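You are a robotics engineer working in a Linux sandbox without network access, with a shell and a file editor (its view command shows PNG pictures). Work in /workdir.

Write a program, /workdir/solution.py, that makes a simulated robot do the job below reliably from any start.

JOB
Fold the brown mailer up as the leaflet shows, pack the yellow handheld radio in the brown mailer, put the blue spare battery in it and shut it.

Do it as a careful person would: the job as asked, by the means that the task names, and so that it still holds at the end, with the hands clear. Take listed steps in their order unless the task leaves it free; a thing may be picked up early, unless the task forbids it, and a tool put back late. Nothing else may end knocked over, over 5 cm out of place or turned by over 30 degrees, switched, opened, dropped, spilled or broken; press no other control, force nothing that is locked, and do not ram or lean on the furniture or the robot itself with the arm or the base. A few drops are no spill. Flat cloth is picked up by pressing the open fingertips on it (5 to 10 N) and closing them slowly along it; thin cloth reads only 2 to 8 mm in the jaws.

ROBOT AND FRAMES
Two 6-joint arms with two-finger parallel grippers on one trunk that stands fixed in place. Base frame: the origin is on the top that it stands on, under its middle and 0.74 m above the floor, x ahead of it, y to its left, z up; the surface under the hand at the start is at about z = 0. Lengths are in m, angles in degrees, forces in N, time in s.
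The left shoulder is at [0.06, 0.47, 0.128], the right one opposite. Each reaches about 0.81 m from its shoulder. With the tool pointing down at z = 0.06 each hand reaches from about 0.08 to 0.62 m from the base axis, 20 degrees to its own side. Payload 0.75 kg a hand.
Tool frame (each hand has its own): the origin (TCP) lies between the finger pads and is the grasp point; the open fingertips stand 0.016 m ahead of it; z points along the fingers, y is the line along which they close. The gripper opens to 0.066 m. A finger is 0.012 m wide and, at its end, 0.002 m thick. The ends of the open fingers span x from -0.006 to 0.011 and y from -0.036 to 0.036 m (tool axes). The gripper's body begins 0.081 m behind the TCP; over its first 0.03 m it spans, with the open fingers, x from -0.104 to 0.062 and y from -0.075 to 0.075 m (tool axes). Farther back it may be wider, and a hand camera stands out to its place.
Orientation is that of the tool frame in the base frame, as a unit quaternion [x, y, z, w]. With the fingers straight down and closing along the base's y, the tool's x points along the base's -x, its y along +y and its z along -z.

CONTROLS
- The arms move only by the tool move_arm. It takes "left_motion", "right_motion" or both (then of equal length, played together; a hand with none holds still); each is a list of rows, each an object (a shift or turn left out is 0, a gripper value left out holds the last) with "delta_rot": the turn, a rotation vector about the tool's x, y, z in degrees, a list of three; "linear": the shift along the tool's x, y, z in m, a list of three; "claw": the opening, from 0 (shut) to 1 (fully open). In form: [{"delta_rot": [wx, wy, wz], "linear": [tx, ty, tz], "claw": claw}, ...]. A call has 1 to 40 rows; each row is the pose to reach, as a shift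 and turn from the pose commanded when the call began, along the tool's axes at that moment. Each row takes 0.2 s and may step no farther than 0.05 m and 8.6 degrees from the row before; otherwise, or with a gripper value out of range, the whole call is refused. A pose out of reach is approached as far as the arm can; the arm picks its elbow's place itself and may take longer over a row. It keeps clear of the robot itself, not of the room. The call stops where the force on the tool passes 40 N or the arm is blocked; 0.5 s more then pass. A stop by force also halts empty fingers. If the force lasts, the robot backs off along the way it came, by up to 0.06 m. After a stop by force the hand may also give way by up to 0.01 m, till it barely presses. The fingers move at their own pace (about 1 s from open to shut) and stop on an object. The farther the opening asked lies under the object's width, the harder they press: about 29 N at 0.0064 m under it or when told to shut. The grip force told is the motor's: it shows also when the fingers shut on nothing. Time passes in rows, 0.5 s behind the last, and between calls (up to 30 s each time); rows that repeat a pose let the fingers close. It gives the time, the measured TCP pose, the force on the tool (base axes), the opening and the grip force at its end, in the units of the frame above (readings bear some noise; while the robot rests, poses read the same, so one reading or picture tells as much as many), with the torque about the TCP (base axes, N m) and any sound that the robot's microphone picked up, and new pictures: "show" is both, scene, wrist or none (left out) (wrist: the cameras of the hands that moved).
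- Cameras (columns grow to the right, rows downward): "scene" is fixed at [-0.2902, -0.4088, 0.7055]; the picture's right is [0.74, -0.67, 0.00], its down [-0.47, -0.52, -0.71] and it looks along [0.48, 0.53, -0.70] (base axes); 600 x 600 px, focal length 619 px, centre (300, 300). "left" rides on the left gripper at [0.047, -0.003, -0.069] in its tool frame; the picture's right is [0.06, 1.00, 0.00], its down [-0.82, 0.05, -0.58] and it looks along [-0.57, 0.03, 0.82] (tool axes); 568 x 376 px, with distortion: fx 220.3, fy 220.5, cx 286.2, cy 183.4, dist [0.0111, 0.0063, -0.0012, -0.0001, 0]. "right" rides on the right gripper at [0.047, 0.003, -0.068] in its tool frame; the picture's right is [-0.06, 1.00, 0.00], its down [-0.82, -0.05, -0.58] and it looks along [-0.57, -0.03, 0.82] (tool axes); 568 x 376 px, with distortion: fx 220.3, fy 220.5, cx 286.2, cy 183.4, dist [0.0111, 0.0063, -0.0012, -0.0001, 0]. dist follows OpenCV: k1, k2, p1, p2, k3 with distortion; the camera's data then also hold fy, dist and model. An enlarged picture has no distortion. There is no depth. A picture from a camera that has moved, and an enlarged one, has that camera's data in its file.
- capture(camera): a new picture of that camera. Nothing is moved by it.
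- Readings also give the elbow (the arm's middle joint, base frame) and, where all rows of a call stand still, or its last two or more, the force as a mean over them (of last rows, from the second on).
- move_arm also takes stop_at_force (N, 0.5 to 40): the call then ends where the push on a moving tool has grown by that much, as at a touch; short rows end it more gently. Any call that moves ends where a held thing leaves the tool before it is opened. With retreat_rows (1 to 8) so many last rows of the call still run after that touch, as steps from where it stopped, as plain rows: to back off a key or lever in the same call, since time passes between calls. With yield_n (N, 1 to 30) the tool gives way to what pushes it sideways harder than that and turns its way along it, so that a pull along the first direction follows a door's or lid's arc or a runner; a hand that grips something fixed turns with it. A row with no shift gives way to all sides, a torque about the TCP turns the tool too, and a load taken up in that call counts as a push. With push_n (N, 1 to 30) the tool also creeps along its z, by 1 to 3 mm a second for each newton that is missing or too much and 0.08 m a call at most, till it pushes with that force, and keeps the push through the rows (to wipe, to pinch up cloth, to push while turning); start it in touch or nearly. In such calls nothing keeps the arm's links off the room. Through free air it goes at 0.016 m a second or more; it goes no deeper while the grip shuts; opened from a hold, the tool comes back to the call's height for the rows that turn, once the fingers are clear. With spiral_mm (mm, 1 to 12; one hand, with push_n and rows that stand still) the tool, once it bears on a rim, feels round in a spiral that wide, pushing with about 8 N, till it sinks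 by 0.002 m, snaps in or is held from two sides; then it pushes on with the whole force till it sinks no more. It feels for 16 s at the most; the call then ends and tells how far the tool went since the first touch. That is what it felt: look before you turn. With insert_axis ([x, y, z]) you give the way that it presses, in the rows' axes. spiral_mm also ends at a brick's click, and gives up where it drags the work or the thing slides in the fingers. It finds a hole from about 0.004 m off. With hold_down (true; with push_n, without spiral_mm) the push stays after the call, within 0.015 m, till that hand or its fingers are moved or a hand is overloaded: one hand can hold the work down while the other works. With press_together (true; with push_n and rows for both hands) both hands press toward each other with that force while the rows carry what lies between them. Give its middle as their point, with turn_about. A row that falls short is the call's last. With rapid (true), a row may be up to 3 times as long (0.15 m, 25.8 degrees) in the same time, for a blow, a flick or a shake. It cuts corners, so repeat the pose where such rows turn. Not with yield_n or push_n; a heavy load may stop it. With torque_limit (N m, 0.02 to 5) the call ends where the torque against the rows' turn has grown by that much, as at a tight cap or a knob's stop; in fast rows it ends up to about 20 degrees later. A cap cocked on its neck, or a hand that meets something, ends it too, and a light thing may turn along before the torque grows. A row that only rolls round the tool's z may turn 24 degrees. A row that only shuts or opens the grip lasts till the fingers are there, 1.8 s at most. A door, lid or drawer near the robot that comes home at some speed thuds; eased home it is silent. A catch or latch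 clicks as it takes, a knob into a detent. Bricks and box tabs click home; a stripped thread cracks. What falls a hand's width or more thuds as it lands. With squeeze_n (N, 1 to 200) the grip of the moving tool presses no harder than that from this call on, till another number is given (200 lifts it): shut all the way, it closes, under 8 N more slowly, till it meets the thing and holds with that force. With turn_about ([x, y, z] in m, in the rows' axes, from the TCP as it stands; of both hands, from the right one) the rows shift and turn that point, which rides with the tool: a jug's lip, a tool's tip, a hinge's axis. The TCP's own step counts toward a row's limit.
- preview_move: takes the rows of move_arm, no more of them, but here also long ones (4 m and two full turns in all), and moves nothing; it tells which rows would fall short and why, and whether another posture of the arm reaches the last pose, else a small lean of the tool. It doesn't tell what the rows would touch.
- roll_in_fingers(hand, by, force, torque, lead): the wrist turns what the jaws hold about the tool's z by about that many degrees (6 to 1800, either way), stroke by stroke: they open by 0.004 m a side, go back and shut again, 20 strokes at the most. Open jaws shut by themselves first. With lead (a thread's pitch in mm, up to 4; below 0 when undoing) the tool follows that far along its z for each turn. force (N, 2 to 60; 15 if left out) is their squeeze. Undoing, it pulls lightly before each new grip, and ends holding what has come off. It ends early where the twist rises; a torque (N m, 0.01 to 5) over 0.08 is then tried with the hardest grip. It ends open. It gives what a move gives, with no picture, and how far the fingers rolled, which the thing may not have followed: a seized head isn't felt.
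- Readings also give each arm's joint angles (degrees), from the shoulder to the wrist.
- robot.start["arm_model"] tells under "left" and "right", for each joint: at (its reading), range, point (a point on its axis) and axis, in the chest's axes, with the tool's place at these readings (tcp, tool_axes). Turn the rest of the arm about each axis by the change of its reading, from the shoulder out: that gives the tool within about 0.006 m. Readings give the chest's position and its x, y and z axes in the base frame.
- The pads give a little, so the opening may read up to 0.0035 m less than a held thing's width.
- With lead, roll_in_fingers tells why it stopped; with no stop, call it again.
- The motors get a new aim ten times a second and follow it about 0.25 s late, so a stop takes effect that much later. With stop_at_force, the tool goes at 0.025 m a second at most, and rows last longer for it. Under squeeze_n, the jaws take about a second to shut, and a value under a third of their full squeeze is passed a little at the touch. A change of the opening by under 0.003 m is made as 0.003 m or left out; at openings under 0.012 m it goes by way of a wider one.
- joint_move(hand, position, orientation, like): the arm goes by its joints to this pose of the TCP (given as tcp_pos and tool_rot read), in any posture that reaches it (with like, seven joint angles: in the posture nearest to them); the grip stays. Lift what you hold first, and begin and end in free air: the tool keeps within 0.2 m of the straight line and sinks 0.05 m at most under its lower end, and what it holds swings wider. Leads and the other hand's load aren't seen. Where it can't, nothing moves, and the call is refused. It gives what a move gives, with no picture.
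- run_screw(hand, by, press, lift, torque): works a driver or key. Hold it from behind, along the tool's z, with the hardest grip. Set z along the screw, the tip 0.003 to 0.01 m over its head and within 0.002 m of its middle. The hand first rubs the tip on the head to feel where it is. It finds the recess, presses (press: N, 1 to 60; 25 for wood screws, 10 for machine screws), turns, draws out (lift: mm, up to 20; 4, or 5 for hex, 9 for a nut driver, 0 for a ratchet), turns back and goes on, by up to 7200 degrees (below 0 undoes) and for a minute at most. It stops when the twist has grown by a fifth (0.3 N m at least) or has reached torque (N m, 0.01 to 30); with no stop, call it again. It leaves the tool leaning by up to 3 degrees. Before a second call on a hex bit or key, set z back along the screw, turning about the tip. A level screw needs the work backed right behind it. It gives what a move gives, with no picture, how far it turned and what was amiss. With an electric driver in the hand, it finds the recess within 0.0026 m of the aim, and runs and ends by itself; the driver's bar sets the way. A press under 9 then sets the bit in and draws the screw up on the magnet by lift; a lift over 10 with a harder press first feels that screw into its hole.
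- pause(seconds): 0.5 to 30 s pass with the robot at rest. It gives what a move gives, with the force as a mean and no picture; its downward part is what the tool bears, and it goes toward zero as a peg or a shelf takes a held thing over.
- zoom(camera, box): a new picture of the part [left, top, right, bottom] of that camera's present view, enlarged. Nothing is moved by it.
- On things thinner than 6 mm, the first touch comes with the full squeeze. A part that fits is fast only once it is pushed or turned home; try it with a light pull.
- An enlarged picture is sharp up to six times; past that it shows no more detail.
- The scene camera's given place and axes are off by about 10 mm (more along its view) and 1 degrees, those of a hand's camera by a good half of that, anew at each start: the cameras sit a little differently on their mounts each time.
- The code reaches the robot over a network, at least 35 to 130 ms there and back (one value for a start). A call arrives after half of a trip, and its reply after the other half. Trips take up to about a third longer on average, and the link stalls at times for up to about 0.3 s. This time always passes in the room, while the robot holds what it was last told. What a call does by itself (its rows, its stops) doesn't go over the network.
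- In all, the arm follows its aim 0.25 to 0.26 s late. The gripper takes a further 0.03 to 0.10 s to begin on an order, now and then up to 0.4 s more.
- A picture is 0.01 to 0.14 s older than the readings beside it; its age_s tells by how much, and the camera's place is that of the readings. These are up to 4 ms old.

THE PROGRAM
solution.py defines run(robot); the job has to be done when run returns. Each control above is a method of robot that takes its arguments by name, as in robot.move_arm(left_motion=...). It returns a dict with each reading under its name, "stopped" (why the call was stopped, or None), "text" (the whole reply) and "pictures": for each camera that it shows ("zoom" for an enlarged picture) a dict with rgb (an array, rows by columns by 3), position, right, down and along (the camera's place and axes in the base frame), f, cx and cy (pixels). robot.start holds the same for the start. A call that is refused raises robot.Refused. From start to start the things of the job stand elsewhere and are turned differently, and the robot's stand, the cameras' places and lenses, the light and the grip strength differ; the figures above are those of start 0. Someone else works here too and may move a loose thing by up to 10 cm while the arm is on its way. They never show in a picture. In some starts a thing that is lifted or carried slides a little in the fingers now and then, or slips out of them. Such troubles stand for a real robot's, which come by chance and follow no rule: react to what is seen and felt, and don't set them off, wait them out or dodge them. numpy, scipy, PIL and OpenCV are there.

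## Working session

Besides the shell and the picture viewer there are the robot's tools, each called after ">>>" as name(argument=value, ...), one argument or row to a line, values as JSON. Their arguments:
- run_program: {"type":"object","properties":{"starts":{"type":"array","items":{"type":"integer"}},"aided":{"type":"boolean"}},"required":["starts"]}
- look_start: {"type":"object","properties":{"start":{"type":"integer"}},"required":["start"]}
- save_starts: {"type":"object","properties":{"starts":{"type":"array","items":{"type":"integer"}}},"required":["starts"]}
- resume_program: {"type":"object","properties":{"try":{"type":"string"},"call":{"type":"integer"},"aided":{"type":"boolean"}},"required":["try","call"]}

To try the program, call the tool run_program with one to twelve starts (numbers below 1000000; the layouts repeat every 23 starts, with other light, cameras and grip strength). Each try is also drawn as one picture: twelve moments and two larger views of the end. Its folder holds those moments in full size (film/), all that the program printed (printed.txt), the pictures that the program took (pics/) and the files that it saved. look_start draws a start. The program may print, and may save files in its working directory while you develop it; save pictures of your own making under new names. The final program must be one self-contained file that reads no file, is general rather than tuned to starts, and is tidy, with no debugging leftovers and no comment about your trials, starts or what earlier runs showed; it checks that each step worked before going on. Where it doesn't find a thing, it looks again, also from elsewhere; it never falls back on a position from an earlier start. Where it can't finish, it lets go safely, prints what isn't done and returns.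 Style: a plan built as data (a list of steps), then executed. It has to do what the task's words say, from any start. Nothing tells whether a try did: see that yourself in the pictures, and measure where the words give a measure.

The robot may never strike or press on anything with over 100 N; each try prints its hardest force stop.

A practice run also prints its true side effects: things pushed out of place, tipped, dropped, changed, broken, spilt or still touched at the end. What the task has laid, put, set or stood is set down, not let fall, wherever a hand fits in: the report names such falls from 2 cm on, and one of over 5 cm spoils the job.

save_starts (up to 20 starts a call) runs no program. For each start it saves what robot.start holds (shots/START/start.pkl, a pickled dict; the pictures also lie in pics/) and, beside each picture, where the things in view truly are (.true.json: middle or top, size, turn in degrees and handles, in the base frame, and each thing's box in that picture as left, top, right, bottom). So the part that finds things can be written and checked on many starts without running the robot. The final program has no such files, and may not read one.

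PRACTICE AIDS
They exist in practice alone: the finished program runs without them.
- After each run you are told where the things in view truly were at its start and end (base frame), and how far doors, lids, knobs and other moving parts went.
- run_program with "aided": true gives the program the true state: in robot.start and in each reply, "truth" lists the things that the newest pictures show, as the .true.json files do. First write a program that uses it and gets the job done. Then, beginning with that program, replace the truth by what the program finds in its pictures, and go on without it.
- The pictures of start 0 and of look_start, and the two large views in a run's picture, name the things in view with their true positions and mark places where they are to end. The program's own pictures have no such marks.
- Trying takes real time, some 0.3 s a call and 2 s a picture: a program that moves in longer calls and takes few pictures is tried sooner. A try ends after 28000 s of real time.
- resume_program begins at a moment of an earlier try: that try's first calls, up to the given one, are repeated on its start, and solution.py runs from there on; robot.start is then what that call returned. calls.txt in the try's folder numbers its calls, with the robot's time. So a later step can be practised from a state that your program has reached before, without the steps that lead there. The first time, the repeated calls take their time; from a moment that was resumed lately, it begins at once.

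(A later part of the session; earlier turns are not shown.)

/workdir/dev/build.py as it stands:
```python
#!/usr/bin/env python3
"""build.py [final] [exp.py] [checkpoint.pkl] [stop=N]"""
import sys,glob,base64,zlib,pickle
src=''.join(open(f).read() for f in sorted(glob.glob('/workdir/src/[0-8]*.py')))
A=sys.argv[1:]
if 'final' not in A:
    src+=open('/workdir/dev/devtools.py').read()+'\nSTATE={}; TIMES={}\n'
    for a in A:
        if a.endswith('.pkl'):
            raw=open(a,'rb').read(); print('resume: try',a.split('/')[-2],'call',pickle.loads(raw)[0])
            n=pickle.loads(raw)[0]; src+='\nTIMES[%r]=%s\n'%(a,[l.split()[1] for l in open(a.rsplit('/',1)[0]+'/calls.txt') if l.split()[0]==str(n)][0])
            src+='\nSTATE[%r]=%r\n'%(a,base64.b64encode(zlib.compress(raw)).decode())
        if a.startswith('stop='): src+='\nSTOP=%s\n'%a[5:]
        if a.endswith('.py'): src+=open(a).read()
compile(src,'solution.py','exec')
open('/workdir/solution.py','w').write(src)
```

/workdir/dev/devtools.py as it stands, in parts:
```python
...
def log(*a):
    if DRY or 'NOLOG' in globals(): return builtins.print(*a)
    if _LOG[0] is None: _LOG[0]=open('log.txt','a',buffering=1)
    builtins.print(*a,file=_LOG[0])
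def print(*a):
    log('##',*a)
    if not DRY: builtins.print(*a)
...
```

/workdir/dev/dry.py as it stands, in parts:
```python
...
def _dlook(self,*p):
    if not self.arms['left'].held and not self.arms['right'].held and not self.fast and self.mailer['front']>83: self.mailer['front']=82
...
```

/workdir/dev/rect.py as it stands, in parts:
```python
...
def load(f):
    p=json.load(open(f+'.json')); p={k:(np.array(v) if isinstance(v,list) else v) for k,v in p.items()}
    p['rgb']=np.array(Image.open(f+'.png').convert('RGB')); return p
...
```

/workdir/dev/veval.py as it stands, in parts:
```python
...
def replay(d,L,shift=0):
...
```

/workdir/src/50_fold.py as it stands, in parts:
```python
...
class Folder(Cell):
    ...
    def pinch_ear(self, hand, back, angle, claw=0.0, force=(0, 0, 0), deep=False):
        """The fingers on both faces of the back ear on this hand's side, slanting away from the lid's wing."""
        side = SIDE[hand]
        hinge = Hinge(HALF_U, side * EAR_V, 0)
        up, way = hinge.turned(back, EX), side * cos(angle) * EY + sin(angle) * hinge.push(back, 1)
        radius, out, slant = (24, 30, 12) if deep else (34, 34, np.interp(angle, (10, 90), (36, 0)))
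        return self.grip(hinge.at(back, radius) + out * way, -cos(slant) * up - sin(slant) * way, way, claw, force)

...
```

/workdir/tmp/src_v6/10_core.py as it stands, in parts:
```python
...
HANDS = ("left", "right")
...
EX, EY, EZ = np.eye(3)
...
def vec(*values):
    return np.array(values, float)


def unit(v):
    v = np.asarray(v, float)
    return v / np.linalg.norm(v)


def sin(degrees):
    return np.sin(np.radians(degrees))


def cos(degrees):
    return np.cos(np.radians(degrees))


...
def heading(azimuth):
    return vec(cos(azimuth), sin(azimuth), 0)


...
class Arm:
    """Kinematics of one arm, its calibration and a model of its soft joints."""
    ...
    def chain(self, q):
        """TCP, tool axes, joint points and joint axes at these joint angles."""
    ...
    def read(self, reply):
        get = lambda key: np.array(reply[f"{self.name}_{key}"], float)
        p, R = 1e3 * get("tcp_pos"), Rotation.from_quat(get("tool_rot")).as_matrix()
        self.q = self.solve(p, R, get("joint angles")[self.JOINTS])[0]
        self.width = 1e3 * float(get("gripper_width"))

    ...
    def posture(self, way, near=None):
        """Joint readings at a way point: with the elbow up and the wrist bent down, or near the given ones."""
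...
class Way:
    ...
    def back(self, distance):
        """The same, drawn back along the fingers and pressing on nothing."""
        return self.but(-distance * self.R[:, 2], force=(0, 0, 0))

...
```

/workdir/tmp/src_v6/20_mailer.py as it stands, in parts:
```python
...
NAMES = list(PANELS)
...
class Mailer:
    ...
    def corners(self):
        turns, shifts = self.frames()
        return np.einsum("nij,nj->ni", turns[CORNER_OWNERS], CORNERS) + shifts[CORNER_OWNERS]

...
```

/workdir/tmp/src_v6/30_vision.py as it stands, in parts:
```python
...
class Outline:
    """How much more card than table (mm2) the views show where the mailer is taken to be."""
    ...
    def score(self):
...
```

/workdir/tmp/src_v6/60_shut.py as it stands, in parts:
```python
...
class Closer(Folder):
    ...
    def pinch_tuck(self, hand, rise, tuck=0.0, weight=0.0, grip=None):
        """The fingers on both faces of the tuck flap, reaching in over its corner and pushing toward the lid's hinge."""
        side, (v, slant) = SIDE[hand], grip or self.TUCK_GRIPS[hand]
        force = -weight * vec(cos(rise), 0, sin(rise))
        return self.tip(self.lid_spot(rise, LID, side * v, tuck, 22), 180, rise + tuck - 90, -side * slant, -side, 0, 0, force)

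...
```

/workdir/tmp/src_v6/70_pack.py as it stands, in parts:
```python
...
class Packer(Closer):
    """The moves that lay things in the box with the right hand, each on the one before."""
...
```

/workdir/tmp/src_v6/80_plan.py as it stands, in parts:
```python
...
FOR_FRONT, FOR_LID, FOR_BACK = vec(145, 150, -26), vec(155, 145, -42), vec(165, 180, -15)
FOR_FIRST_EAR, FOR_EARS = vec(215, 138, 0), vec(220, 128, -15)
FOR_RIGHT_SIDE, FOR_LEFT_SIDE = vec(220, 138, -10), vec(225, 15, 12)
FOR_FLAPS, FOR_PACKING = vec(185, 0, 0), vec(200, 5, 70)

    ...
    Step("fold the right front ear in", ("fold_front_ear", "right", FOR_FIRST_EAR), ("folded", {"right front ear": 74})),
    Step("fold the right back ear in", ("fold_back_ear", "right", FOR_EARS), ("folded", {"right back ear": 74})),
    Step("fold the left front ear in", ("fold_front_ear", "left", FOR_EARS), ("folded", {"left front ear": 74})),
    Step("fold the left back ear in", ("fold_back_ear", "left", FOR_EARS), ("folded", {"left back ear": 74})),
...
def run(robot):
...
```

View /workdir/tmp/t.png

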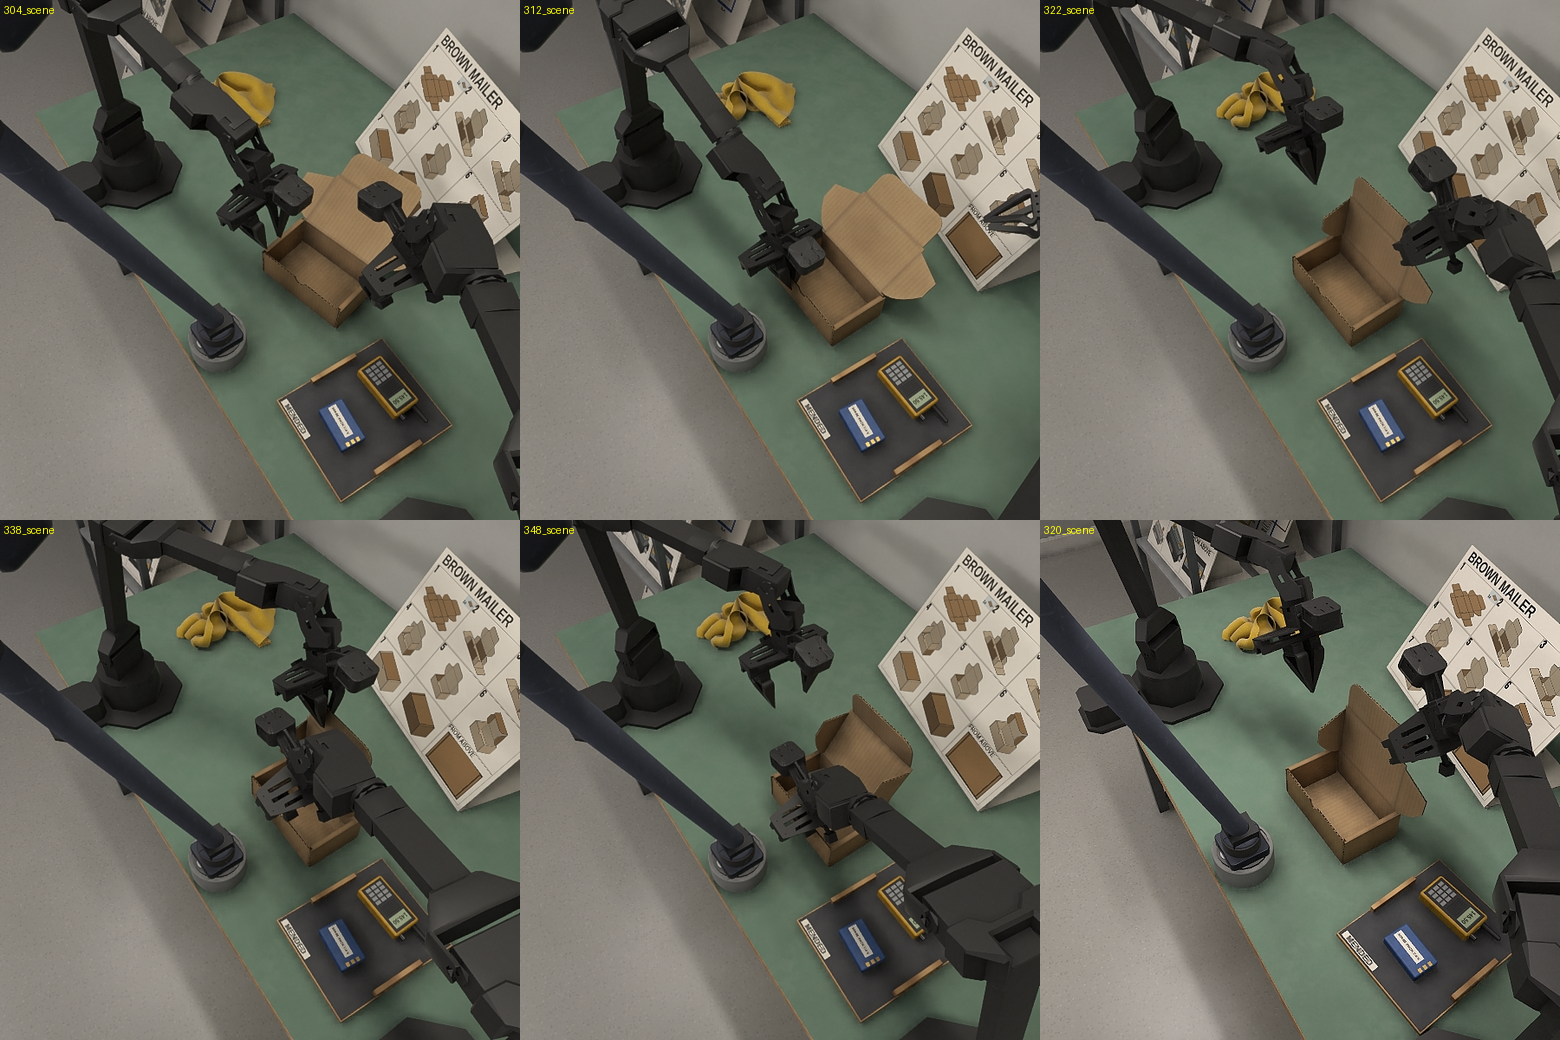

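```bash
cd /workdir && python3 - <<'E'
import json,glob
for s in range(23):
    for f in sorted(glob.glob(f'shots/{s}/pics/*.true.json'))+sorted(glob.glob(f'shots/{s}/*.true.json')):
        T=json.load(open(f)); T=T if isinstance(T,list) else T.get('things',T)
        L=[t for t in T if 'leaflet' in t['name']]
        if L: print(s,{k:v for k,v in L[0].items() if k not in('name','box')}); break
E
awk '/^== 15/{f=1} /^== 19/{f=0} f' runs/071_start46/log.txt | cut -c1-200; cat dev/dry.py
```

```text
0 {'centre': [0.554, 0.032, 0.133], 'size': [0.42, 0.193, 0.265], 'yaw': -109.0, 'tilt': 0, 'foot_top_z': [0.0, 0.265]}
1 {'centre': [0.549, 0.048, 0.133], 'size': [0.42, 0.193, 0.265], 'yaw': -103.0, 'tilt': 0, 'foot_top_z': [0.0, 0.265]}
2 {'centre': [0.562, 0.004, 0.133], 'size': [0.42, 0.193, 0.265], 'yaw': -104.0, 'tilt': 0, 'foot_top_z': [0.0, 0.265]}
3 {'centre': [0.549, 0.151, 0.133], 'size': [0.42, 0.193, 0.265], 'yaw': -81.0, 'tilt': 0, 'foot_top_z': [0.0, 0.265]}
4 {'centre': [0.527, 0.134, 0.133], 'size': [0.42, 0.193, 0.265], 'yaw': -82.0, 'tilt': 0, 'foot_top_z': [0.0, 0.265]}
5 {'centre': [0.581, 0.078, 0.133], 'size': [0.42, 0.193, 0.265], 'yaw': -95.0, 'tilt': 0, 'foot_top_z': [0.0, 0.265]}
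6 {'centre': [0.564, 0.064, 0.133], 'size': [0.42, 0.193, 0.265], 'yaw': -88.0, 'tilt': 0, 'foot_top_z': [0.0, 0.265]}
7 {'centre': [0.558, 0.029, 0.133], 'size': [0.42, 0.193, 0.265], 'yaw': -99.0, 'tilt': 0, 'foot_top_z': [0.0, 0.265]}
9 {'centre': [0.554, 0.054, 0.133], 'size': [0.42, 0.193, 0.265], 'yaw': -106.0, 'tilt': 0, 'foot_top_z': [0.0, 0.265]}
10 {'centre': [0.548, 0.004, 0.133], 'size': [0.42, 0.193, 0.265], 'yaw': -93.0, 'tilt': 0, 'foot_top_z': [0.0, 0.265]}
11 {'centre': [0.578, 0.13, 0.133], 'size': [0.42, 0.193, 0.265], 'yaw': -89.0, 'tilt': 0, 'foot_top_z': [0.0, 0.265]}
12 {'centre': [0.545, 0.18, 0.133], 'size': [0.42, 0.193, 0.265], 'yaw': -89.0, 'tilt': 0, 'foot_top_z': [0.0, 0.265]}
13 {'centre': [0.567, 0.15, 0.133], 'size': [0.42, 0.193, 0.265], 'yaw': -96.0, 'tilt': 0, 'foot_top_z': [0.0, 0.265]}
14 {'centre': [0.565, -0.026, 0.133], 'size': [0.42, 0.193, 0.265], 'yaw': -82.0, 'tilt': 0, 'foot_top_z': [0.0, 0.265]}
15 {'centre': [0.549, 0.144, 0.133], 'size': [0.42, 0.193, 0.265], 'yaw': -73.0, 'tilt': 0, 'foot_top_z': [0.0, 0.265]}
16 {'centre': [0.575, 0.028, 0.133], 'size': [0.42, 0.193, 0.265], 'yaw': -77.0, 'tilt': 0, 'foot_top_z': [0.0, 0.265]}
17 {'centre': [0.576, 0.048, 0.133], 'size': [0.42, 0.193, 0.265], 'yaw': -100.0, 'tilt': 0, 'foot_top_z': [0.0, 0.265]}
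18 {'centre': [0.592, 0.076, 0.133], 'size': [0.42, 0.193, 0.265], 'yaw': -87.0, 'tilt': 0, 'foot_top_z': [0.0, 0.265]}
19 {'centre': [0.545, 0.195, 0.133], 'size': [0.42, 0.193, 0.265], 'yaw': -85.0, 'tilt': 0, 'foot_top_z': [0.0, 0.265]}
20 {'centre': [0.545, 0.058, 0.133], 'size': [0.42, 0.193, 0.265], 'yaw': -103.0, 'tilt': 0, 'foot_top_z': [0.0, 0.265]}
21 {'centre': [0.57, 0.116, 0.133], 'size': [0.42, 0.193, 0.265], 'yaw': -99.0, 'tilt': 0, 'foot_top_z': [0.0, 0.265]}
22 {'centre': [0.549, -0.005, 0.133], 'size': [0.42, 0.193, 0.265], 'yaw': -108.0, 'tilt': 0, 'foot_top_z': [0.0, 0.265]}
== 15 fold the left wing in call 271 t 418 > back=89 bat[86,-233,19,-97,0] mai[226,11,2,12,0] front=89 Lbe=90 Lfe=90 Linner=91 Louter=90 Ltop=88 lid=-52 Rbe=90 Rfe=90 Rinner=90 Router=90 Rtop=89 tuck=
272 take<hold_front~ l[-56,62,123]e[-2,-2,-3]F[0,5,1]w33 > 
275 LOOK take<hold_front [224.  13.  12.]->[224.  13.  12.] lid=-53 14:136/160:290/230:407 > 
276 take<hold_front l[-56,46,78]e[-2,-1,-1]F[0,-1,1]w33 > 
277 take<hold_front l[-57,29,31]e[-3,-1,-1]F[-1,3,1]w2 > mai[222,9,2,12,0]
278 lean_front<hold_front l[-57,29,31]e[-3,-1,-1]F[0,3,11]w2 > 
279 slide<bring l[-51,30,31]e[3,0,-1]F[1,-4,10]w2 > mai[189,-2,2,0,0]
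280 retire<stand_lid~ r[24,-149,169]e[-1,1,-1]F[2,4,0]w66 > 
281 take<stand_lid~ r[221,-119,189]e[2,-3,1]F[-8,-2,-1]w46 > 
283 LOOK take<stand_lid [185.   0.   0.]->[187.   1.   1.] lid=-54 tuck=1 62:108/280:447 > 
284 take<stand_lid r[186,-84,164]e[-2,1,0]F[7,5,-1]w46 > 
285 take<stand_lid r[155,-54,141]e[-1,0,0]F[3,1,0]w2 > lid=-54
286 stand_lid<fold_wing r[60,-54,193]e[2,0,0]F[3,2,10]w2 > back=91 lid=-6
287 release<stand_lid l[-55,59,111]e[1,0,-1]F[0,0,-2]w23 > 
288 fold_wing~ l[85,153,173]e[-2,3,-2]F[-3,2,-1]w0 > tuck=3
289 fold_wing l[39,43,124]e[3,0,-1]F[-1,5,0]w0 > mai[186,-2,2,1,0] Lwing=159
291 fold_wing l[21,128,179]e[1,0,1]F[0,0,-2]w0 > Lwing=91
293 LOOK run<_run_code [187.   1.   1.]->[184.  -0.   1.] lid=-4 Lwing=88 63:248/359:420 > 
== 16 fold the right wing in call 293 t 453 > 
294 take<stand_lid~ l[72,69,285]e[0,0,-1]F[-3,4,-4]w46 > 
296 LOOK take<stand_lid [184.  -0.   1.]->[184.   0.   1.] lid=-4 8:102/366:420 > 
297 take<stand_lid l[68,52,237]e[0,0,-3]F[1,-1,2]w46 > 
298 take<stand_lid l[64,35,187]e[0,0,-6]F[1,0,2]w2 > 
299 stand_lid<fold_wing l[61,35,187]e[2,0,-6]F[4,-3,7]w2 r[58,-54,194]e[0,0,1]F[2,3,1]w2 > 
300 release<stand_lid r[61,-107,259]e[0,-1,-1]F[-1,0,-2]w23 > 
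301 fold_wing~ r[90,-151,174]e[3,-1,-1]F[-3,-2,-2]w0 > 
302 fold_wing r[39,-45,124]e[2,-2,-1]F[-2,-5,0]w0 > mai[183,-1,2,0,0] lid=-4 Rwing=165 tuck=1
304 fold_wing r[21,-129,179]e[1,0,1]F[0,1,-4]w0 > Rwing=95
306 LOOK run<_run_code [184.   0.   1.]->[181.   1.   0.] lid=-3 Rwing=102 79:250/373:431 > 
== 17 fold the tuck flap call 306 t 476 > 
307 take<hold_front~ r[-56,-37,128]e[-1,2,1]F[-1,-5,-2]w33 > 
309 LOOK take<hold_front [181.   1.   0.]->[181.   1.   0.] lid=-2 80:143/243:431 > 
310 take<hold_front r[-53,-28,77]e[1,-1,-2]F[0,1,2]w33 > 
311 take<hold_front r[-55,-16,27]e[-1,-1,-3]F[1,2,4]w2 > 
312 lean_front<hold_front r[-55,-16,27]e[-1,-1,-3]F[0,-3,11]w2 > 
313 fold_tuck l[98,13,184]e[0,-1,-1]F[-2,3,1]w2 > lid=-21
314 fold_tuck l[141,13,126]e[3,-1,7]F[3,-7,2]w2 > lid=-65 tuck=103
315 fold_tuck l[128,13,159]e[0,-1,1]F[-2,4,0]w2 > lid=-46 tuck=56
316 release<fold_tuck l[113,32,238]e[-1,-1,-1]F[0,0,-3]w23 > back=89 front=91 lid=-32 tuck=40
317 retire<fold_tuck~ l[29,149,169]e[0,-1,-1]F[2,-5,2]w65 > 
319 LOOK run<_run_code [181.   1.   0.]->[182.   1.  -0.] lid=-32 tuck=37 103:292/290:445 > 
== 18 turn the box for packing call 319 t 497 > 
320 set_box~ l[86,379,201]e[-2,0,-3]F[3,-1,2]w65 > 
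321 slide<set_box r[-56,-15,27]e[-2,0,-3]F[-5,2,8]w2 > mai[204,2,2,69,0]
322 release<retire r[-54,-35,112]e[1,1,-1]F[1,1,-2]w23 > 
323 retire<set_box~ l[188,61,168]e[1,3,-2]F[1,1,0]w65 r[-138,-62,170]e[0,-2,0]F[4,-1,1]w65 > 
326 LOOK placed [200.   5.  70.]->[202.   5.  70.] lid=-32 142:260/167:327/200:266 > 
"""dry.py [-v]: run solution.py kinematically from its STATE; prints joint ranges and clearances per move"""
import sys,pickle
from scipy.spatial import cKDTree
exec(open('/workdir/solution.py').read())
def box(lo,hi,s=8):
    g=np.stack(np.meshgrid(*[np.linspace(a,b,max(2,int((b-a)/s)+1)) for a,b in zip(lo,hi)]),-1).reshape(-1,3)
    return g[((g==np.array(lo))|(g==np.array(hi))).any(1)]
PARTS={'rail':box((-22,-75,-111),(22,75,-81)),'mount':box((-104,-25,-125),(0,25,-81)),'cam':box((25,-25,-111),(65,25,-62)),'wrist':box((-35,-35,-225),(35,35,-111),12)}
def cloud(arm,q,claw):
    p,R,pts,_=arm.chain(q+arm.zero); F=[]
    for d in range(18,98,6):
        w=min(28,6+d*.34); t=min(27,2+d*.36)
        for s in(1,-1): F+=[(x,s*(33*claw+y),16-d) for x in np.linspace(-w,w,7) for y in(0,t)]
    C={k:v@R.T+p for k,v in {**PARTS,'finger':np.array(F)}.items()}
    C['arm']=np.array([pts[2]+(pts[4]-pts[2])*k+o for k in np.linspace(0,1,12) for o in np.vstack([np.eye(3),-np.eye(3)])*30])
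    return C
G=np.stack(np.meshgrid(np.arange(-120,283,4.),np.arange(-228,229,4.)),-1).reshape(-1,2)
PP=[(lambda g:np.c_[g,np.full(len(g),1.5)])(G[inside(G,p[3])]) for p in PANELS.values()]
OWN=np.concatenate([[i]*len(p) for i,p in enumerate(PP)])
class Mock:
    def __getattr__(s,k):
        def f(**a):
            if k=='pause': Dev.t+=a['seconds']
            return {'text':'','stopped':None}
        return f
VERB='-v' in sys.argv; last={}
def play(self,aims,**o):
    import inspect
    who=[f.function for f in inspect.stack()[1:7] if f.function not in('move','swing','<module>','<lambda>','w','carry_out')][:2]
    m=Dev.cell.mailer; n=len(next(iter(aims.values()))); best={}; now=np.r_[m.place,m.folds]; was=last.get('m',now); last['m']=now
    Q={h:np.array(LOG[h][-n:] if len(LOG[h])>=n else LOG[h]+LOG[h][-1:]*(n-len(LOG[h]))) if LOG[h] else None for h in aims}
    for i in range(n):
        t=Mailer(); x=was+(now-was)*(i+1)/n if not o.get('rapid') else now; t.place,t.folds=x[:3],x[3:]
        tree=cKDTree(np.vstack([p@R.T+s for p,R,s in zip(PP,*t.frames())]))
        C={h:cloud(a,Q[h][i] if Q.get(h) is not None else a.goal_q,aims[h][i][1] if h in aims else a.goal.claw) for h,a in self.arms.items()}
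        A={h:np.vstack(list(c.values())) for h,c in C.items()}
        d={'hands':cKDTree(A['left']).query(A['right'],distance_upper_bound=99)[0].min()}
        for h,c in C.items():
            d[h[0]+'.post']=np.hypot(A[h][:,0]+.08*A[h][:,2],A[h][:,1]).min()-25; d[h[0]+'.table']=min(v[:,2].min() for k,v in c.items() if k!='finger'); d[h[0]+'.leaflet']=np.where(A[h][:,1]>-190,.85*(np.interp(A[h][:,1],(-135,0,100,300),(392,433,434,402))-A[h][:,0]+.66*A[h][:,2]),99).min()
            d[h[0]+'.base']=np.where(A[h][:,2]<150,np.hypot(A[h][:,0]-60,np.abs(A[h][:,1])-470)-60,99).min()
            for k,v in c.items():
                dd,ii=tree.query(v,distance_upper_bound=12)
                for j in np.flatnonzero(dd<(4 if k=='finger' else 9)):
                    if k=='finger' and NAMES[OWN[ii[j]]]=='front' and (aims[h][i][1] if h in aims else self.arms[h].goal.claw)<.05: continue
                    if k=='finger' and self.arms[h].held and (NAMES[OWN[ii[j]]]==self.arms[h].held or self.arms[h].held=='floor'): continue
                    key=f"{h[0]}.{k}/{short(NAMES[OWN[ii[j]]])}"; d[key]=min(d.get(key,99),dd[j]-1.5)
        for k,v in d.items(): best[k]=min(best.get(k,99),v)
    bad={k:round(v) for k,v in best.items() if v<15}
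    for h in aims:
        a=self.arms[h]; R=np.array([a.aim]+[r[0] for r in aims[h]]); P=[a.chain(q)[:2] for q in R]; k=3 if o.get('rapid') else 1
        if max(np.linalg.norm(b[0]-c[0]) for b,c in zip(P,P[1:]))>48*k or max(np.linalg.norm(turn_of(b[1].T@c[1])) for b,c in zip(P,P[1:]))>8.4*k: pass
        if R[:,4].min()<20: bad[h[0]+'.wristangle']=round(R[:,4].min())
        if R[:,2].min()<25 or R[:,2].max()>160: bad[h[0]+'.elbow']=(round(R[:,2].min()),round(R[:,2].max()))
        if np.abs(R[:,5]).max()>165: bad[h[0]+'.rotate']=round(np.abs(R[:,5]).max())
        if np.abs(np.diff(R,axis=0)).max()>16: bad[h[0]+'.jstep']=round(np.abs(np.diff(R,axis=0)).max())
        a.aim=R[-1]; a.q=a.goal_q.copy(); a.width=66*a.goal.claw
    for h in LOG: LOG[h].clear()
    Dev.t+=.2*n+.6
    if VERB or bad: print(f'  {Dev.t:.0f}s',*who,n,str(bad).replace("'",""),*([f"{h[0]}{self.arms[h].q.round().astype(int)}" for h in aims] if VERB else []))
LOG={h:[] for h in HANDS}; _af=Arm.aim_for
def af(self,way,q): LOG[self.name].append(q); return _af(self,way,q)
Arm.aim_for=af; _res=restore
def restore(r):
    c,i=_res(r)
    if 'fast' not in c.__dict__:
        c.__class__=Packer; c.fast=set(); c.stack={}; i=1
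        for a in c.arms.values(): a.hold()
    return c,i
def _dfind(s,view,floor,middle,reach):
    s.score=1
    if reach==70: return np.r_[Dev.cell.mailer.at(0,16,0)[:2],-20]
    return vec(136,-223,-86) if s is RADIO else vec(60,-221,-90)
Item.find=_dfind; Item.on_table=lambda *a:False; Rig.settle=lambda *a,**k:None
def _pin(self,hand,thing,thickness=CARD): self.arms[hand].hold(thing,1); self.arms[hand].width=thickness
def _dlook(self,*p):
    if not self.arms['left'].held and not self.arms['right'].held and not self.fast and self.mailer['front']>83: self.mailer['front']=82
Cell.pinched=_pin; Packer.lid_lifted=lambda s:True; Rig.play=play; Cell.view=lambda *a,**k:None; Cell.look=_dlook; DRY=True
run(Mock()); print('time',round(Dev.t))
```

```bash
cd /workdir && python3 - <<'E'
import json,numpy as np,cv2
j=json.load(open('runs/071_start46/pics/304_scene.json')); im=cv2.imread('runs/071_start46/pics/304_scene.png')
p=1e3*np.array(j['position']);R=np.c_[j['right'],j['down'],j['along']]
pr=lambda P:(lambda l:(j['cx']+j['f']*l[0]/l[2],j['cy']+j['f']*l[1]/l[2]))((np.array(P)-p)@R)
a=np.radians(-109);L=np.array([np.cos(a),np.sin(a),0]);D=np.array([-np.sin(a),np.cos(a),0]);c=np.array([554,32,0.])
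print(D)
for s in(-210,210):
    print(s,'foot',np.round(pr(c+s*L-96.5*D)),*[(d,np.round(pr(c+s*L+d*D+[0,0,265]))) for d in(0,37,60,96)])
cv2.imwrite('tmp/t.png',cv2.resize(im[0:360,360:600],None,fx=3,fy=3))
E
```

```text
[ 0.94551858 -0.32556815  0.        ]
-210 foot [396. 172.] (0, array([470.,  45.])) (37, array([490.,  41.])) (60, array([503.,  39.])) (96, array([522.,  36.]))
210 foot [486. 343.] (0, array([607., 221.])) (37, array([632., 215.])) (60, array([648., 212.])) (96, array([671., 207.]))
```

View /workdir/tmp/t.png

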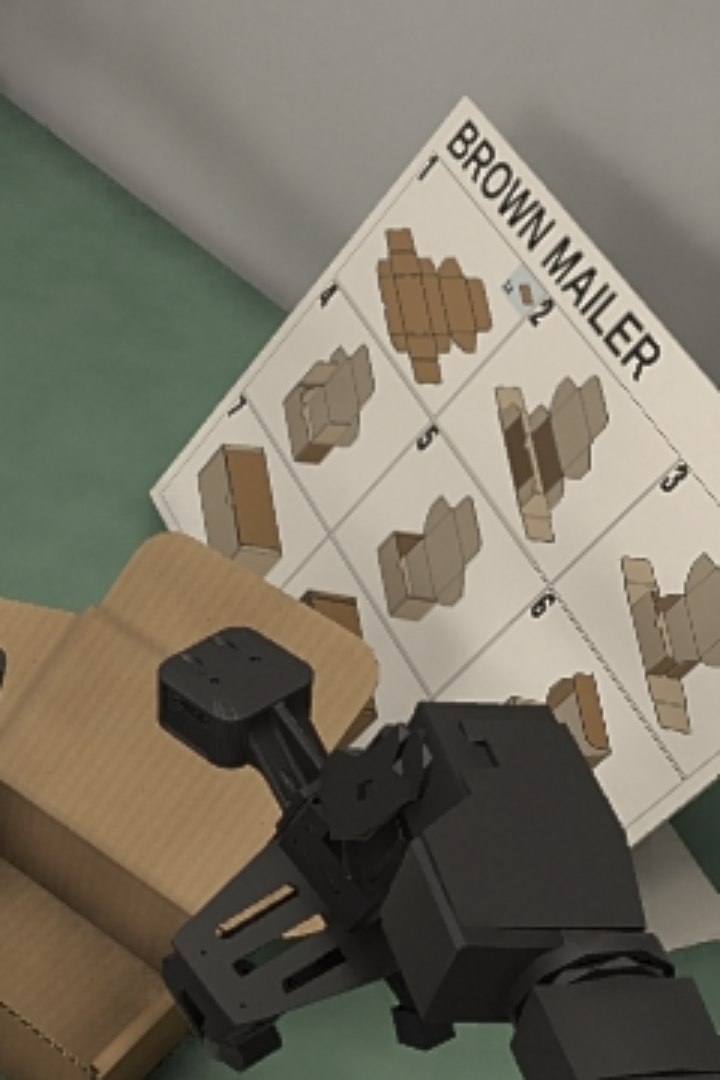

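```bash
cd /workdir && cat > dev/clear.py <<'E'
"""clear.py run...: least clearance of the recorded hand poses to the leaflets of all layouts"""
import sys,glob,pickle,json
exec(''.join(open(f).read() for f in sorted(glob.glob('/workdir/src/[0-8]*.py'))))
LEAF=[(554,32,-109),(549,48,-103),(562,4,-104),(549,151,-81),(527,134,-82),(581,78,-95),(564,64,-88),(558,29,-99),(554,54,-106),(548,4,-93),(578,130,-89),(545,180,-89),(567,150,-96),(565,-26,-82),(549,144,-73),(575,28,-77),(576,48,-100),(592,76,-87),(545,195,-85),(545,58,-103),(570,116,-99),(549,-5,-108)]
def leaf(P):
    best=1e9
    for x,y,a in LEAF:
        L=heading(a); D=heading(a+90); up=unit(D*.63+EZ); n=np.cross(L,up); n*=np.sign(-n@D)
        r=P-(vec(x,y,0)-96.5*D); s=np.maximum(0,np.abs(r@L)-210); t=np.maximum(0,np.abs(r@up-157)-157); d=r@n
        best=min(best,np.where((s+t)>0,np.sqrt(s*s+t*t+np.maximum(d,0)**2),d).min())
    return best
def box(lo,hi,s=12):
    g=np.stack(np.meshgrid(*[np.linspace(a,b,max(2,int((b-a)/s)+1)) for a,b in zip(lo,hi)]),-1).reshape(-1,3)
    return g[((g==np.array(lo))|(g==np.array(hi))).any(1)]
PARTS=np.vstack([box((-22,-75,-111),(22,75,-81)),box((-104,-25,-125),(0,25,-81)),box((25,-25,-111),(65,25,-62)),box((-35,-35,-225),(35,35,-111),16),box((-8,-36,-20),(8,36,16))])
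def cloud(arm,q):
    p,R,pts,_=arm.chain(q); return np.vstack([PARTS@R.T+p,[pts[2]+(pts[4]-pts[2])*k+o for k in np.linspace(0,1,12) for o in np.vstack([np.eye(3),-np.eye(3)])*30]])
if __name__=='__main__':
  st=pickle.load(open('/workdir/shots/0/start.pkl','rb')); A={h:Arm(h,st) for h in HANDS}; res={}
  for d in sorted(sum((glob.glob(f'/workdir/runs/{a}*') for a in sys.argv[1:]),[])):
    steps=[(int(l.split('call ')[1].split()[0]),l.split()[1]) for l in open(d+'/log.txt') if l.startswith('== ')]
    last={}; cnt={}
    for j in pickle.load(open(d+'/joints.pkl','rb')):
        h=j['h']; step=[s for n,s in steps if n<j['n']][-1]; k=(step,h,j['who']); 
        c=min(leaf(cloud(A[h],q)) for q in np.linspace(last.get(h,j['q']),j['q'],5)[1:]); last[h]=j['q']
        res[k]=min(res.get(k,999),c)
  for k,v in res.items():
    if v<45: print(*k,round(v))
E
python3 dev/clear.py 071_start4 071_start5
```

```text
0 left calibrate<carry_out 33
1 left drag<carry_out 42
4 right hold_lid<raise_back 24
8 left take<fold_back_ear 6
8 left fold_back_ear<carry_out 42
15 right take<stand_lid -28
```

```bash
cd /workdir && cat > tmp/q.py <<'E'
import sys; sys.argv=sys.argv[:1]; __name__='x'
exec(open('/workdir/dev/clear.py').read())
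class Rb: start=pickle.load(open('/workdir/shots/0/start.pkl','rb'))
c=Packer(Rb()); m=c.mailer; m['back']=90
for place in [(185,0,0),(185,0,-10),(185,0,-20),(180,-10,-15),(185,20,-15),(185,20,-25),(175,0,-10)]:
    m.place[:]=place; o=[]
    for rise in(30,38,46):
        for back in(100,60,0):
            a=c.arms['right']; q=a.posture(c.pinch_tuck('right',rise).back(back)); o.append(f"{leaf(cloud(a,q)):.0f}/{q[4]:.0f}")
        o.append('|')
    print(place,*o)
print('ear')
m['back']=70
for place in [(220,128,-15),(210,128,-15),(205,128,-10),(210,128,-8)]:
    m.place[:]=place; o=[]
    for back in(100,70,0):
        a=c.arms['left']; q=a.posture(c.pinch_ear('left',70,0).back(back)); o.append(f"{leaf(cloud(a,q)):.0f}/{q[4]:.0f}")
    print(place,*o)
import collections
res={}
for d in glob.glob('/workdir/runs/071_*'):
    steps=[(int(l.split('call ')[1].split()[0]),l.split()[1]) for l in open(d+'/log.txt') if l.startswith('== ')]
    for l in pickle.load(open(d+'/looks.pkl','rb')):
        if l['who']!='find':
            m.place[:],m.folds[:]=l['now']; k=[s for n,s in steps if n<l['n']][-1]; res[k]=min(res.get(k,999),leaf(m.corners()))
print({k:round(v) for k,v in res.items()})
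E
python3 tmp/q.py
```

```text
(185, 0, 0) -58/108 -47/103 -25/95 | -16/104 -1/98 15/90 | 23/99 33/93 48/85 |
(185, 0, -10) -17/98 -7/93 8/85 | 18/94 19/88 32/80 | 53/89 55/83 61/75 |
(185, 0, -20) 21/90 22/84 33/77 | 61/85 63/80 59/71 | 99/81 89/75 86/66 |
(180, -10, -15) 5/94 15/89 22/81 | 48/90 46/84 48/76 | 81/86 76/79 77/71 |
(185, 20, -15) 3/92 8/87 22/79 | 36/88 36/82 45/74 | 70/83 70/77 73/69 |
(185, 20, -25) 40/84 40/78 46/71 | 79/79 80/73 74/65 | 118/74 107/68 101/59 |
(175, 0, -10) -2/97 1/92 16/84 | 26/93 28/87 40/79 | 61/88 63/83 69/74 |
ear
(220, 128, -15) 16/86 18/81 22/70
(210, 128, -15) 25/86 26/80 30/69
(205, 128, -10) 44/82 41/77 42/65
(210, 128, -8) 48/81 43/76 41/64
{'1': 3, '2': -2, '3': -1, '4': 53, '5': 48, '6': 38, '7': 35, '8': 33, '9': 31, '10': 31, '11': 80, '12': 80, '13': 88, '14': 89, '15': 89, '16': 157, '17': 159, '18': 129, '21': 129, '22': 130, '20': 132}
```

```bash
cd /workdir && python3 - <<'E'
p='dev/dry.py'; s=open(p).read()
c=open('dev/clear.py').read(); s=s.replace("def box(lo,hi,s=8):",c[c.index('LEAF='):c.index('def box')]+"def box(lo,hi,s=8):")
a=s.index("d[h[0]+'.leaflet']="); b=s.index('\n',a); s=s[:a]+"d[h[0]+'.leaflet']=leaf(A[h][::3])-10"+s[b:]
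s=s.replace("def _dlook(self,*p):","def _dlook(self,*p,**k):")
open(p,'w').write(s)
E
python3 dev/build.py runs/071_start46/ck_7.pkl stop=19 >/dev/null; python3 dev/dry.py 2>&1 | grep -v '^[0-9]* LOOK' | cut -c1-190 > tmp/dry0.txt
sed -i 's/^FOR_FLAPS, FOR_PACKING = vec(185, 0, 0)/FOR_FLAPS, FOR_PACKING = vec(185, 5, -18)/; s/^FOR_FIRST_EAR, FOR_EARS = vec(215, 138, 0), vec(220, 128, -15)/FOR_FIRST_EAR, FOR_SECOND_EAR, FOR_LEFT_EARS = vec(215, 138, 0), vec(220, 128, -15), vec(210, 130, -10)/; s/"right", FOR_EARS/"right", FOR_SECOND_EAR/; s/"left", FOR_EARS/"left", FOR_LEFT_EARS/' src/80_plan.py
python3 dev/build.py runs/071_start46/ck_7.pkl stop=19 >/dev/null; python3 dev/dry.py 2>&1 | cut -c1-190 > tmp/dry1.txt
for f in 0 1; do awk '/^== (7|8|15|16|17|18) /{f=1} /^== (9|19) /{f=0} f' tmp/dry$f.txt | cut -c1-150; echo; done
```

```text
== 7 fold the left front ear in call 142 t 0 > 
##   2s release retire 8 {l.finger/front: 0}
##   10s take hold_front 12 {r.finger/Rfe: 2}
##   19s fold_front_ear 20 {l.finger/Lfe: -1}
##   24s fold_front_ear 7 {l.finger/Lfe: 1}
== 8 fold the left back ear in call 143 t 26 > 
##   28s take fold_back_ear 5 {l.leaflet: 3}
##   29s take fold_back_ear 2 {l.leaflet: 5}
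##   32s take fold_back_ear 11 {l.leaflet: 7, l.finger/Lwing: 1, l.finger/Lbe: -1}
##   48s release fold_back_ear 8 {l.finger/Lbe: 0}
== 15 fold the left wing in call 144 t 191 > 
##   203s take stand_lid 7 {r.leaflet: -33}
##   204s take stand_lid 2 {r.leaflet: -23}
##   207s take stand_lid 13 {r.leaflet: -11, r.finger/tuck: -1}
##   210s stand_lid fold_wing 12 {r.leaflet: 2}
##   212s release stand_lid 8 {l.finger/front: 2}
##   218s fold_wing 18 {l.rail/tuck: 7, l.finger/Lwing: 0}
== 16 fold the right wing in call 145 t 223 > 
##   229s take stand_lid 13 {hands: 7, l.finger/tuck: -1}
##   231s stand_lid fold_wing 6 {hands: 8}
##   233s release stand_lid 8 {hands: 8, r.finger/tuck: -1}
##   238s fold_wing 18 {r.rail/tuck: 7, r.finger/Rwing: 0}
== 17 fold the tuck flap call 146 t 244 > 
##   256s fold_tuck 13 {l.cam/tuck: 2}
##   260s release fold_tuck 8 {l.finger/tuck: -1}
== 18 turn the box for packing call 146 t 262 > 
##   269s release retire 8 {r.finger/front: 2}

== 7 fold the left front ear in call 142 t 0 > 
##   2s release retire 8 {l.finger/front: 0}
##   10s take hold_front 12 {r.finger/Rfe: 2}
##   20s fold_front_ear 20 {l.finger/Lfe: -1}
##   25s fold_front_ear 7 {l.finger/Lfe: 1}
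== 8 fold the left back ear in call 143 t 28 > 
##   33s take fold_back_ear 11 {l.finger/Lwing: 1, l.finger/Lbe: -1}
##   49s release fold_back_ear 8 {l.finger/Lbe: 0}
== 15 fold the left wing in call 144 t 193 > 
##   209s take stand_lid 13 {r.finger/tuck: -1}
##   214s release stand_lid 8 {l.finger/front: 2}
##   220s fold_wing 18 {l.rail/tuck: 7, l.finger/Lwing: 0}
== 16 fold the right wing in call 145 t 225 > 
##   231s take stand_lid 13 {hands: 7, l.finger/tuck: -1}
##   233s stand_lid fold_wing 6 {hands: 8}
##   235s release stand_lid 8 {hands: 8, r.finger/tuck: -1}
##   241s fold_wing 18 {r.rail/tuck: 7, r.finger/Rwing: 0}
== 17 fold the tuck flap call 146 t 246 > 
##   255s fold_tuck 10 {l.elbow: (6, 75), l.jstep: 40}
## Trouble with the step 'fold the tuck flap': the left hand cannot reach [317. -19. 175.].
##   257s withdraw recover 8 {l.finger/tuck: -1, r.finger/front: 2}
##   259s withdraw recover 5 {l.elbow: (10, 72)}
##   263s recover run 10 {hands: 1}
== 18 turn the box for packing call 150 t 265 > 
##   280s release retire 8 {r.finger/front: 2}
```

```bash
cd /workdir && cat dev/veval.py dev/vshow.py
```

```text
"""veval.py [-all] [-p=dx,dy,dt] runs... : replay the looks of runs with the present sources; lists the bad ones"""
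import sys,glob,pickle,time,os
exec(''.join(open(f).read() for f in sorted(glob.glob('/workdir/src/[0-8]*.py'))))
np.set_printoptions(precision=0,suppress=True,linewidth=200)
TN={'front':'front wall','back':'back wall','lid':'lid','tuck':'tuck flap'}
for h in HANDS: TN.update({f'{h} front ear':f'{h} front ear',f'{h} back ear':f'{h} back ear',f'{h} wing':f'{h} lid wing',f'{h} outer':f'{h} outer wall',f'{h} spine':f'{h} wall top',f'{h} inner':f'{h} inner wall'})
_P={}
def picfile(d,n):
    if d not in _P:
        C=[int(l.split()[0]) for l in open(d+'/calls.txt') if 'capture' in l]; F=sorted(glob.glob(d+'/pics/*.png'),key=lambda f:int(f.split('/')[-1].split('_')[0]))
        _P[d]=dict(zip(C[::-1],F[::-1]))
    return _P[d][n]
def mkview(d,n,cam,lens,pose):
    f=picfile(d,n); assert f.endswith(cam+'.png'),(f,cam)
    rgb=cv2.imread(f)[...,::-1]
    p,R=pose
    return View(dict(rgb=rgb,position=p/1e3,right=R[:,0],down=R[:,1],along=R[:,2],**lens),None,np.zeros(6))
class A: held=None
def replay(d,L,shift=0):
    c=object.__new__(Packer); c.mailer=m=Mailer(); m.place[:],m.folds[:]=L['was']; m.place+=shift; c.fast=set(L['fast'])
    V={cam:mkview(d,n,cam,lens,pose) for n,cam,lens,pose in L['views']}
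    c.arms={h:A() for h in HANDS}
    for h in HANDS:
        if h not in V: c.arms[h].held=L.get('held',{}).get(h,'x')
    c.view=lambda k:V[k]; c.V=V; c.err=None
    try: c.look(*L['panels'],also=())
    except Failed as e: c.err=e
    return c
def one(job):
    d,shift=job; out=[]; LL=[L for L in pickle.load(open(d+'/looks.pkl','rb')) if L['who']!='find']; offs=[]
    for L in LL:
        t=time.time(); c=replay(d,L,shift); m=c.mailer; T=L['truth']; b=T['brown mailer']
        off=m.place-vec(1e3*b['centre'][0],1e3*b['centre'][1],b['yaw']+90); off[2]=(off[2]+180)%360-180
        fe={n:m[n]-T[TN[n]]['now'] for n in NAMES[1:] if TN[n] in T and (n in L['panels'] or abs(m[n]-T[TN[n]]['now'])>14)}
        E=[Edges(v,m,3) for v in c.V.values()]
        out.append((d,L['n'],L['who'],off,fe,[(e.agreeing().sum(),e.expected) for e in E],c.err,time.time()-t))
    return out
if __name__=='__main__':
    from multiprocessing import Pool
    shift=next((vec(*map(float,a[3:].split(','))) for a in sys.argv if a.startswith('-p=')),0)
    D=[d for p in sys.argv[1:] if p[0]!='-' for d in sorted(glob.glob(f'/workdir/runs/{p}*')) if os.path.exists(d+'/looks.pkl')]
    n=bad=0; tt=0
    for out in Pool(2).map(one,[(d,shift) for d in D],1):
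        if not out: continue
        o0=np.median([o[3] for o in out[:5]],0)
        for d,k,who,off,fe,q,err,t in out:
            e=off-o0; big={short:round(v) for short,v in fe.items() if abs(v)>(22 if 'spine' in short or 'inner' in short else 9)}; isbad=np.hypot(*e[:2])>8 or abs(e[2])>3 or big or err
            n+=1; bad+=bool(isbad); tt+=t
            if isbad or '-all' in sys.argv: print(d[14:],k,who[:22],e,big,'/'.join(f'{a}:{b}' for a,b in q),err or '')
    print(bad,'bad of',n,'mean time',round(tt/n,2))
"""vshow.py run call [name=angle ...]: evidence and model of one look"""
import sys
sys.argv,A=sys.argv[:1],sys.argv[1:]
exec(open('/workdir/dev/veval.py').read().split("if __name__")[0].replace('class A:','class AA:').replace('h:A()','h:AA()'))
d='/workdir/runs/'+A[0]; L=[l for l in pickle.load(open(d+'/looks.pkl','rb')) if l['n']==int(A[1])][0]
c=replay(d,L); m=c.mailer; print(m.place,dict(zip(NAMES,m.folds.round())))
for a in A[2:]:
    k,v=a.split('='); m[k.replace('_',' ')]=float(v)
rows=[]
for cam,v in c.V.items():
    im=v.rgb.copy(); ev=(im*0.35).astype(np.uint8); ev[v.card]=(200,120,0); ev[v.table]=(0,110,0)
    px=v.project(m.corners())
    for o in np.split(px,np.flatnonzero(np.diff(CORNER_OWNERS))+1):
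        for x in (im,ev): cv2.polylines(x,[np.round(o).astype(np.int32)],True,(255,255,255),1)
    if cam=='scene':
        cx,cy=v.project(m.at(0,0,30)).astype(int); x0=np.clip(cx-142,0,316); y0=np.clip(cy-94,0,412)
        im,ev=(cv2.resize(x[y0:y0+188,x0:x0+284],(568,376)) for x in (im,ev))
    rows.append(np.hstack([im,ev]))
cv2.imwrite('/workdir/tmp/v.png',np.vstack(rows)[...,::-1])
```

```bash
cd /workdir && python3 dev/vshow.py 071_start102 385 lid=90 && cat > tmp/q.py <<'E'
import sys; sys.argv=sys.argv[:1]
exec(open('/workdir/dev/veval.py').read().split("if __name__")[0])
for d in sorted(glob.glob('/workdir/runs/071_*'))+sorted(glob.glob('/workdir/runs/064_*')):
    L=[l for l in pickle.load(open(d+'/looks.pkl','rb')) if l['who']!='find' and l['was'][1][NAMES.index('lid')]>88]
    if not L: continue
    c=replay(d,L[0]); m=c.mailer; o=Outline(list(c.V.values()),m); r=[]
    for a in(90,86,82,74,66): m['lid']=a; r.append(o.score())
    print(d[14:],np.array(r)-r[0])
E
python3 tmp/q.py
```

```text
[195.  -4.  69.] {'floor': np.float64(0.0), 'front': np.float64(90.0), 'back': np.float64(90.0), 'lid': np.float64(81.0), 'tuck': np.float64(90.0), 'left front ear': np.float64(90.0), 'left back ear': np.float64(90.0), 'left wing': np.float64(91.0), 'left outer': np.float64(90.0), 'left spine': np.float64(90.0), 'left inner': np.float64(90.0), 'right front ear': np.float64(90.0), 'right back ear': np.float64(90.0), 'right wing': np.float64(96.0), 'right outer': np.float64(90.0), 'right spine': np.float64(90.0), 'right inner': np.float64(90.0)}
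071_start102 [   0.  621.  922.  503. -736.]
071_start46 [    0.   112.   461.   162. -1218.]
071_start47 [    0.  -435.  -840. -1498. -2147.]
071_start49 [    0.  -401. -1020. -1616. -2679.]
071_start50 [    0.  -468. -1766. -4209. -5946.]
071_start53 [    0.  -365. -1199. -2206. -3392.]
064_start13 [    0.  -274.  -752. -1348. -2442.]
064_start2 [    0.  -503.  -934. -2040. -2931.]
064_start5 [    0.    -7.   246.   -16. -1610.]
064_start6 [    0.  -336.  -837. -2193. -3616.]
```

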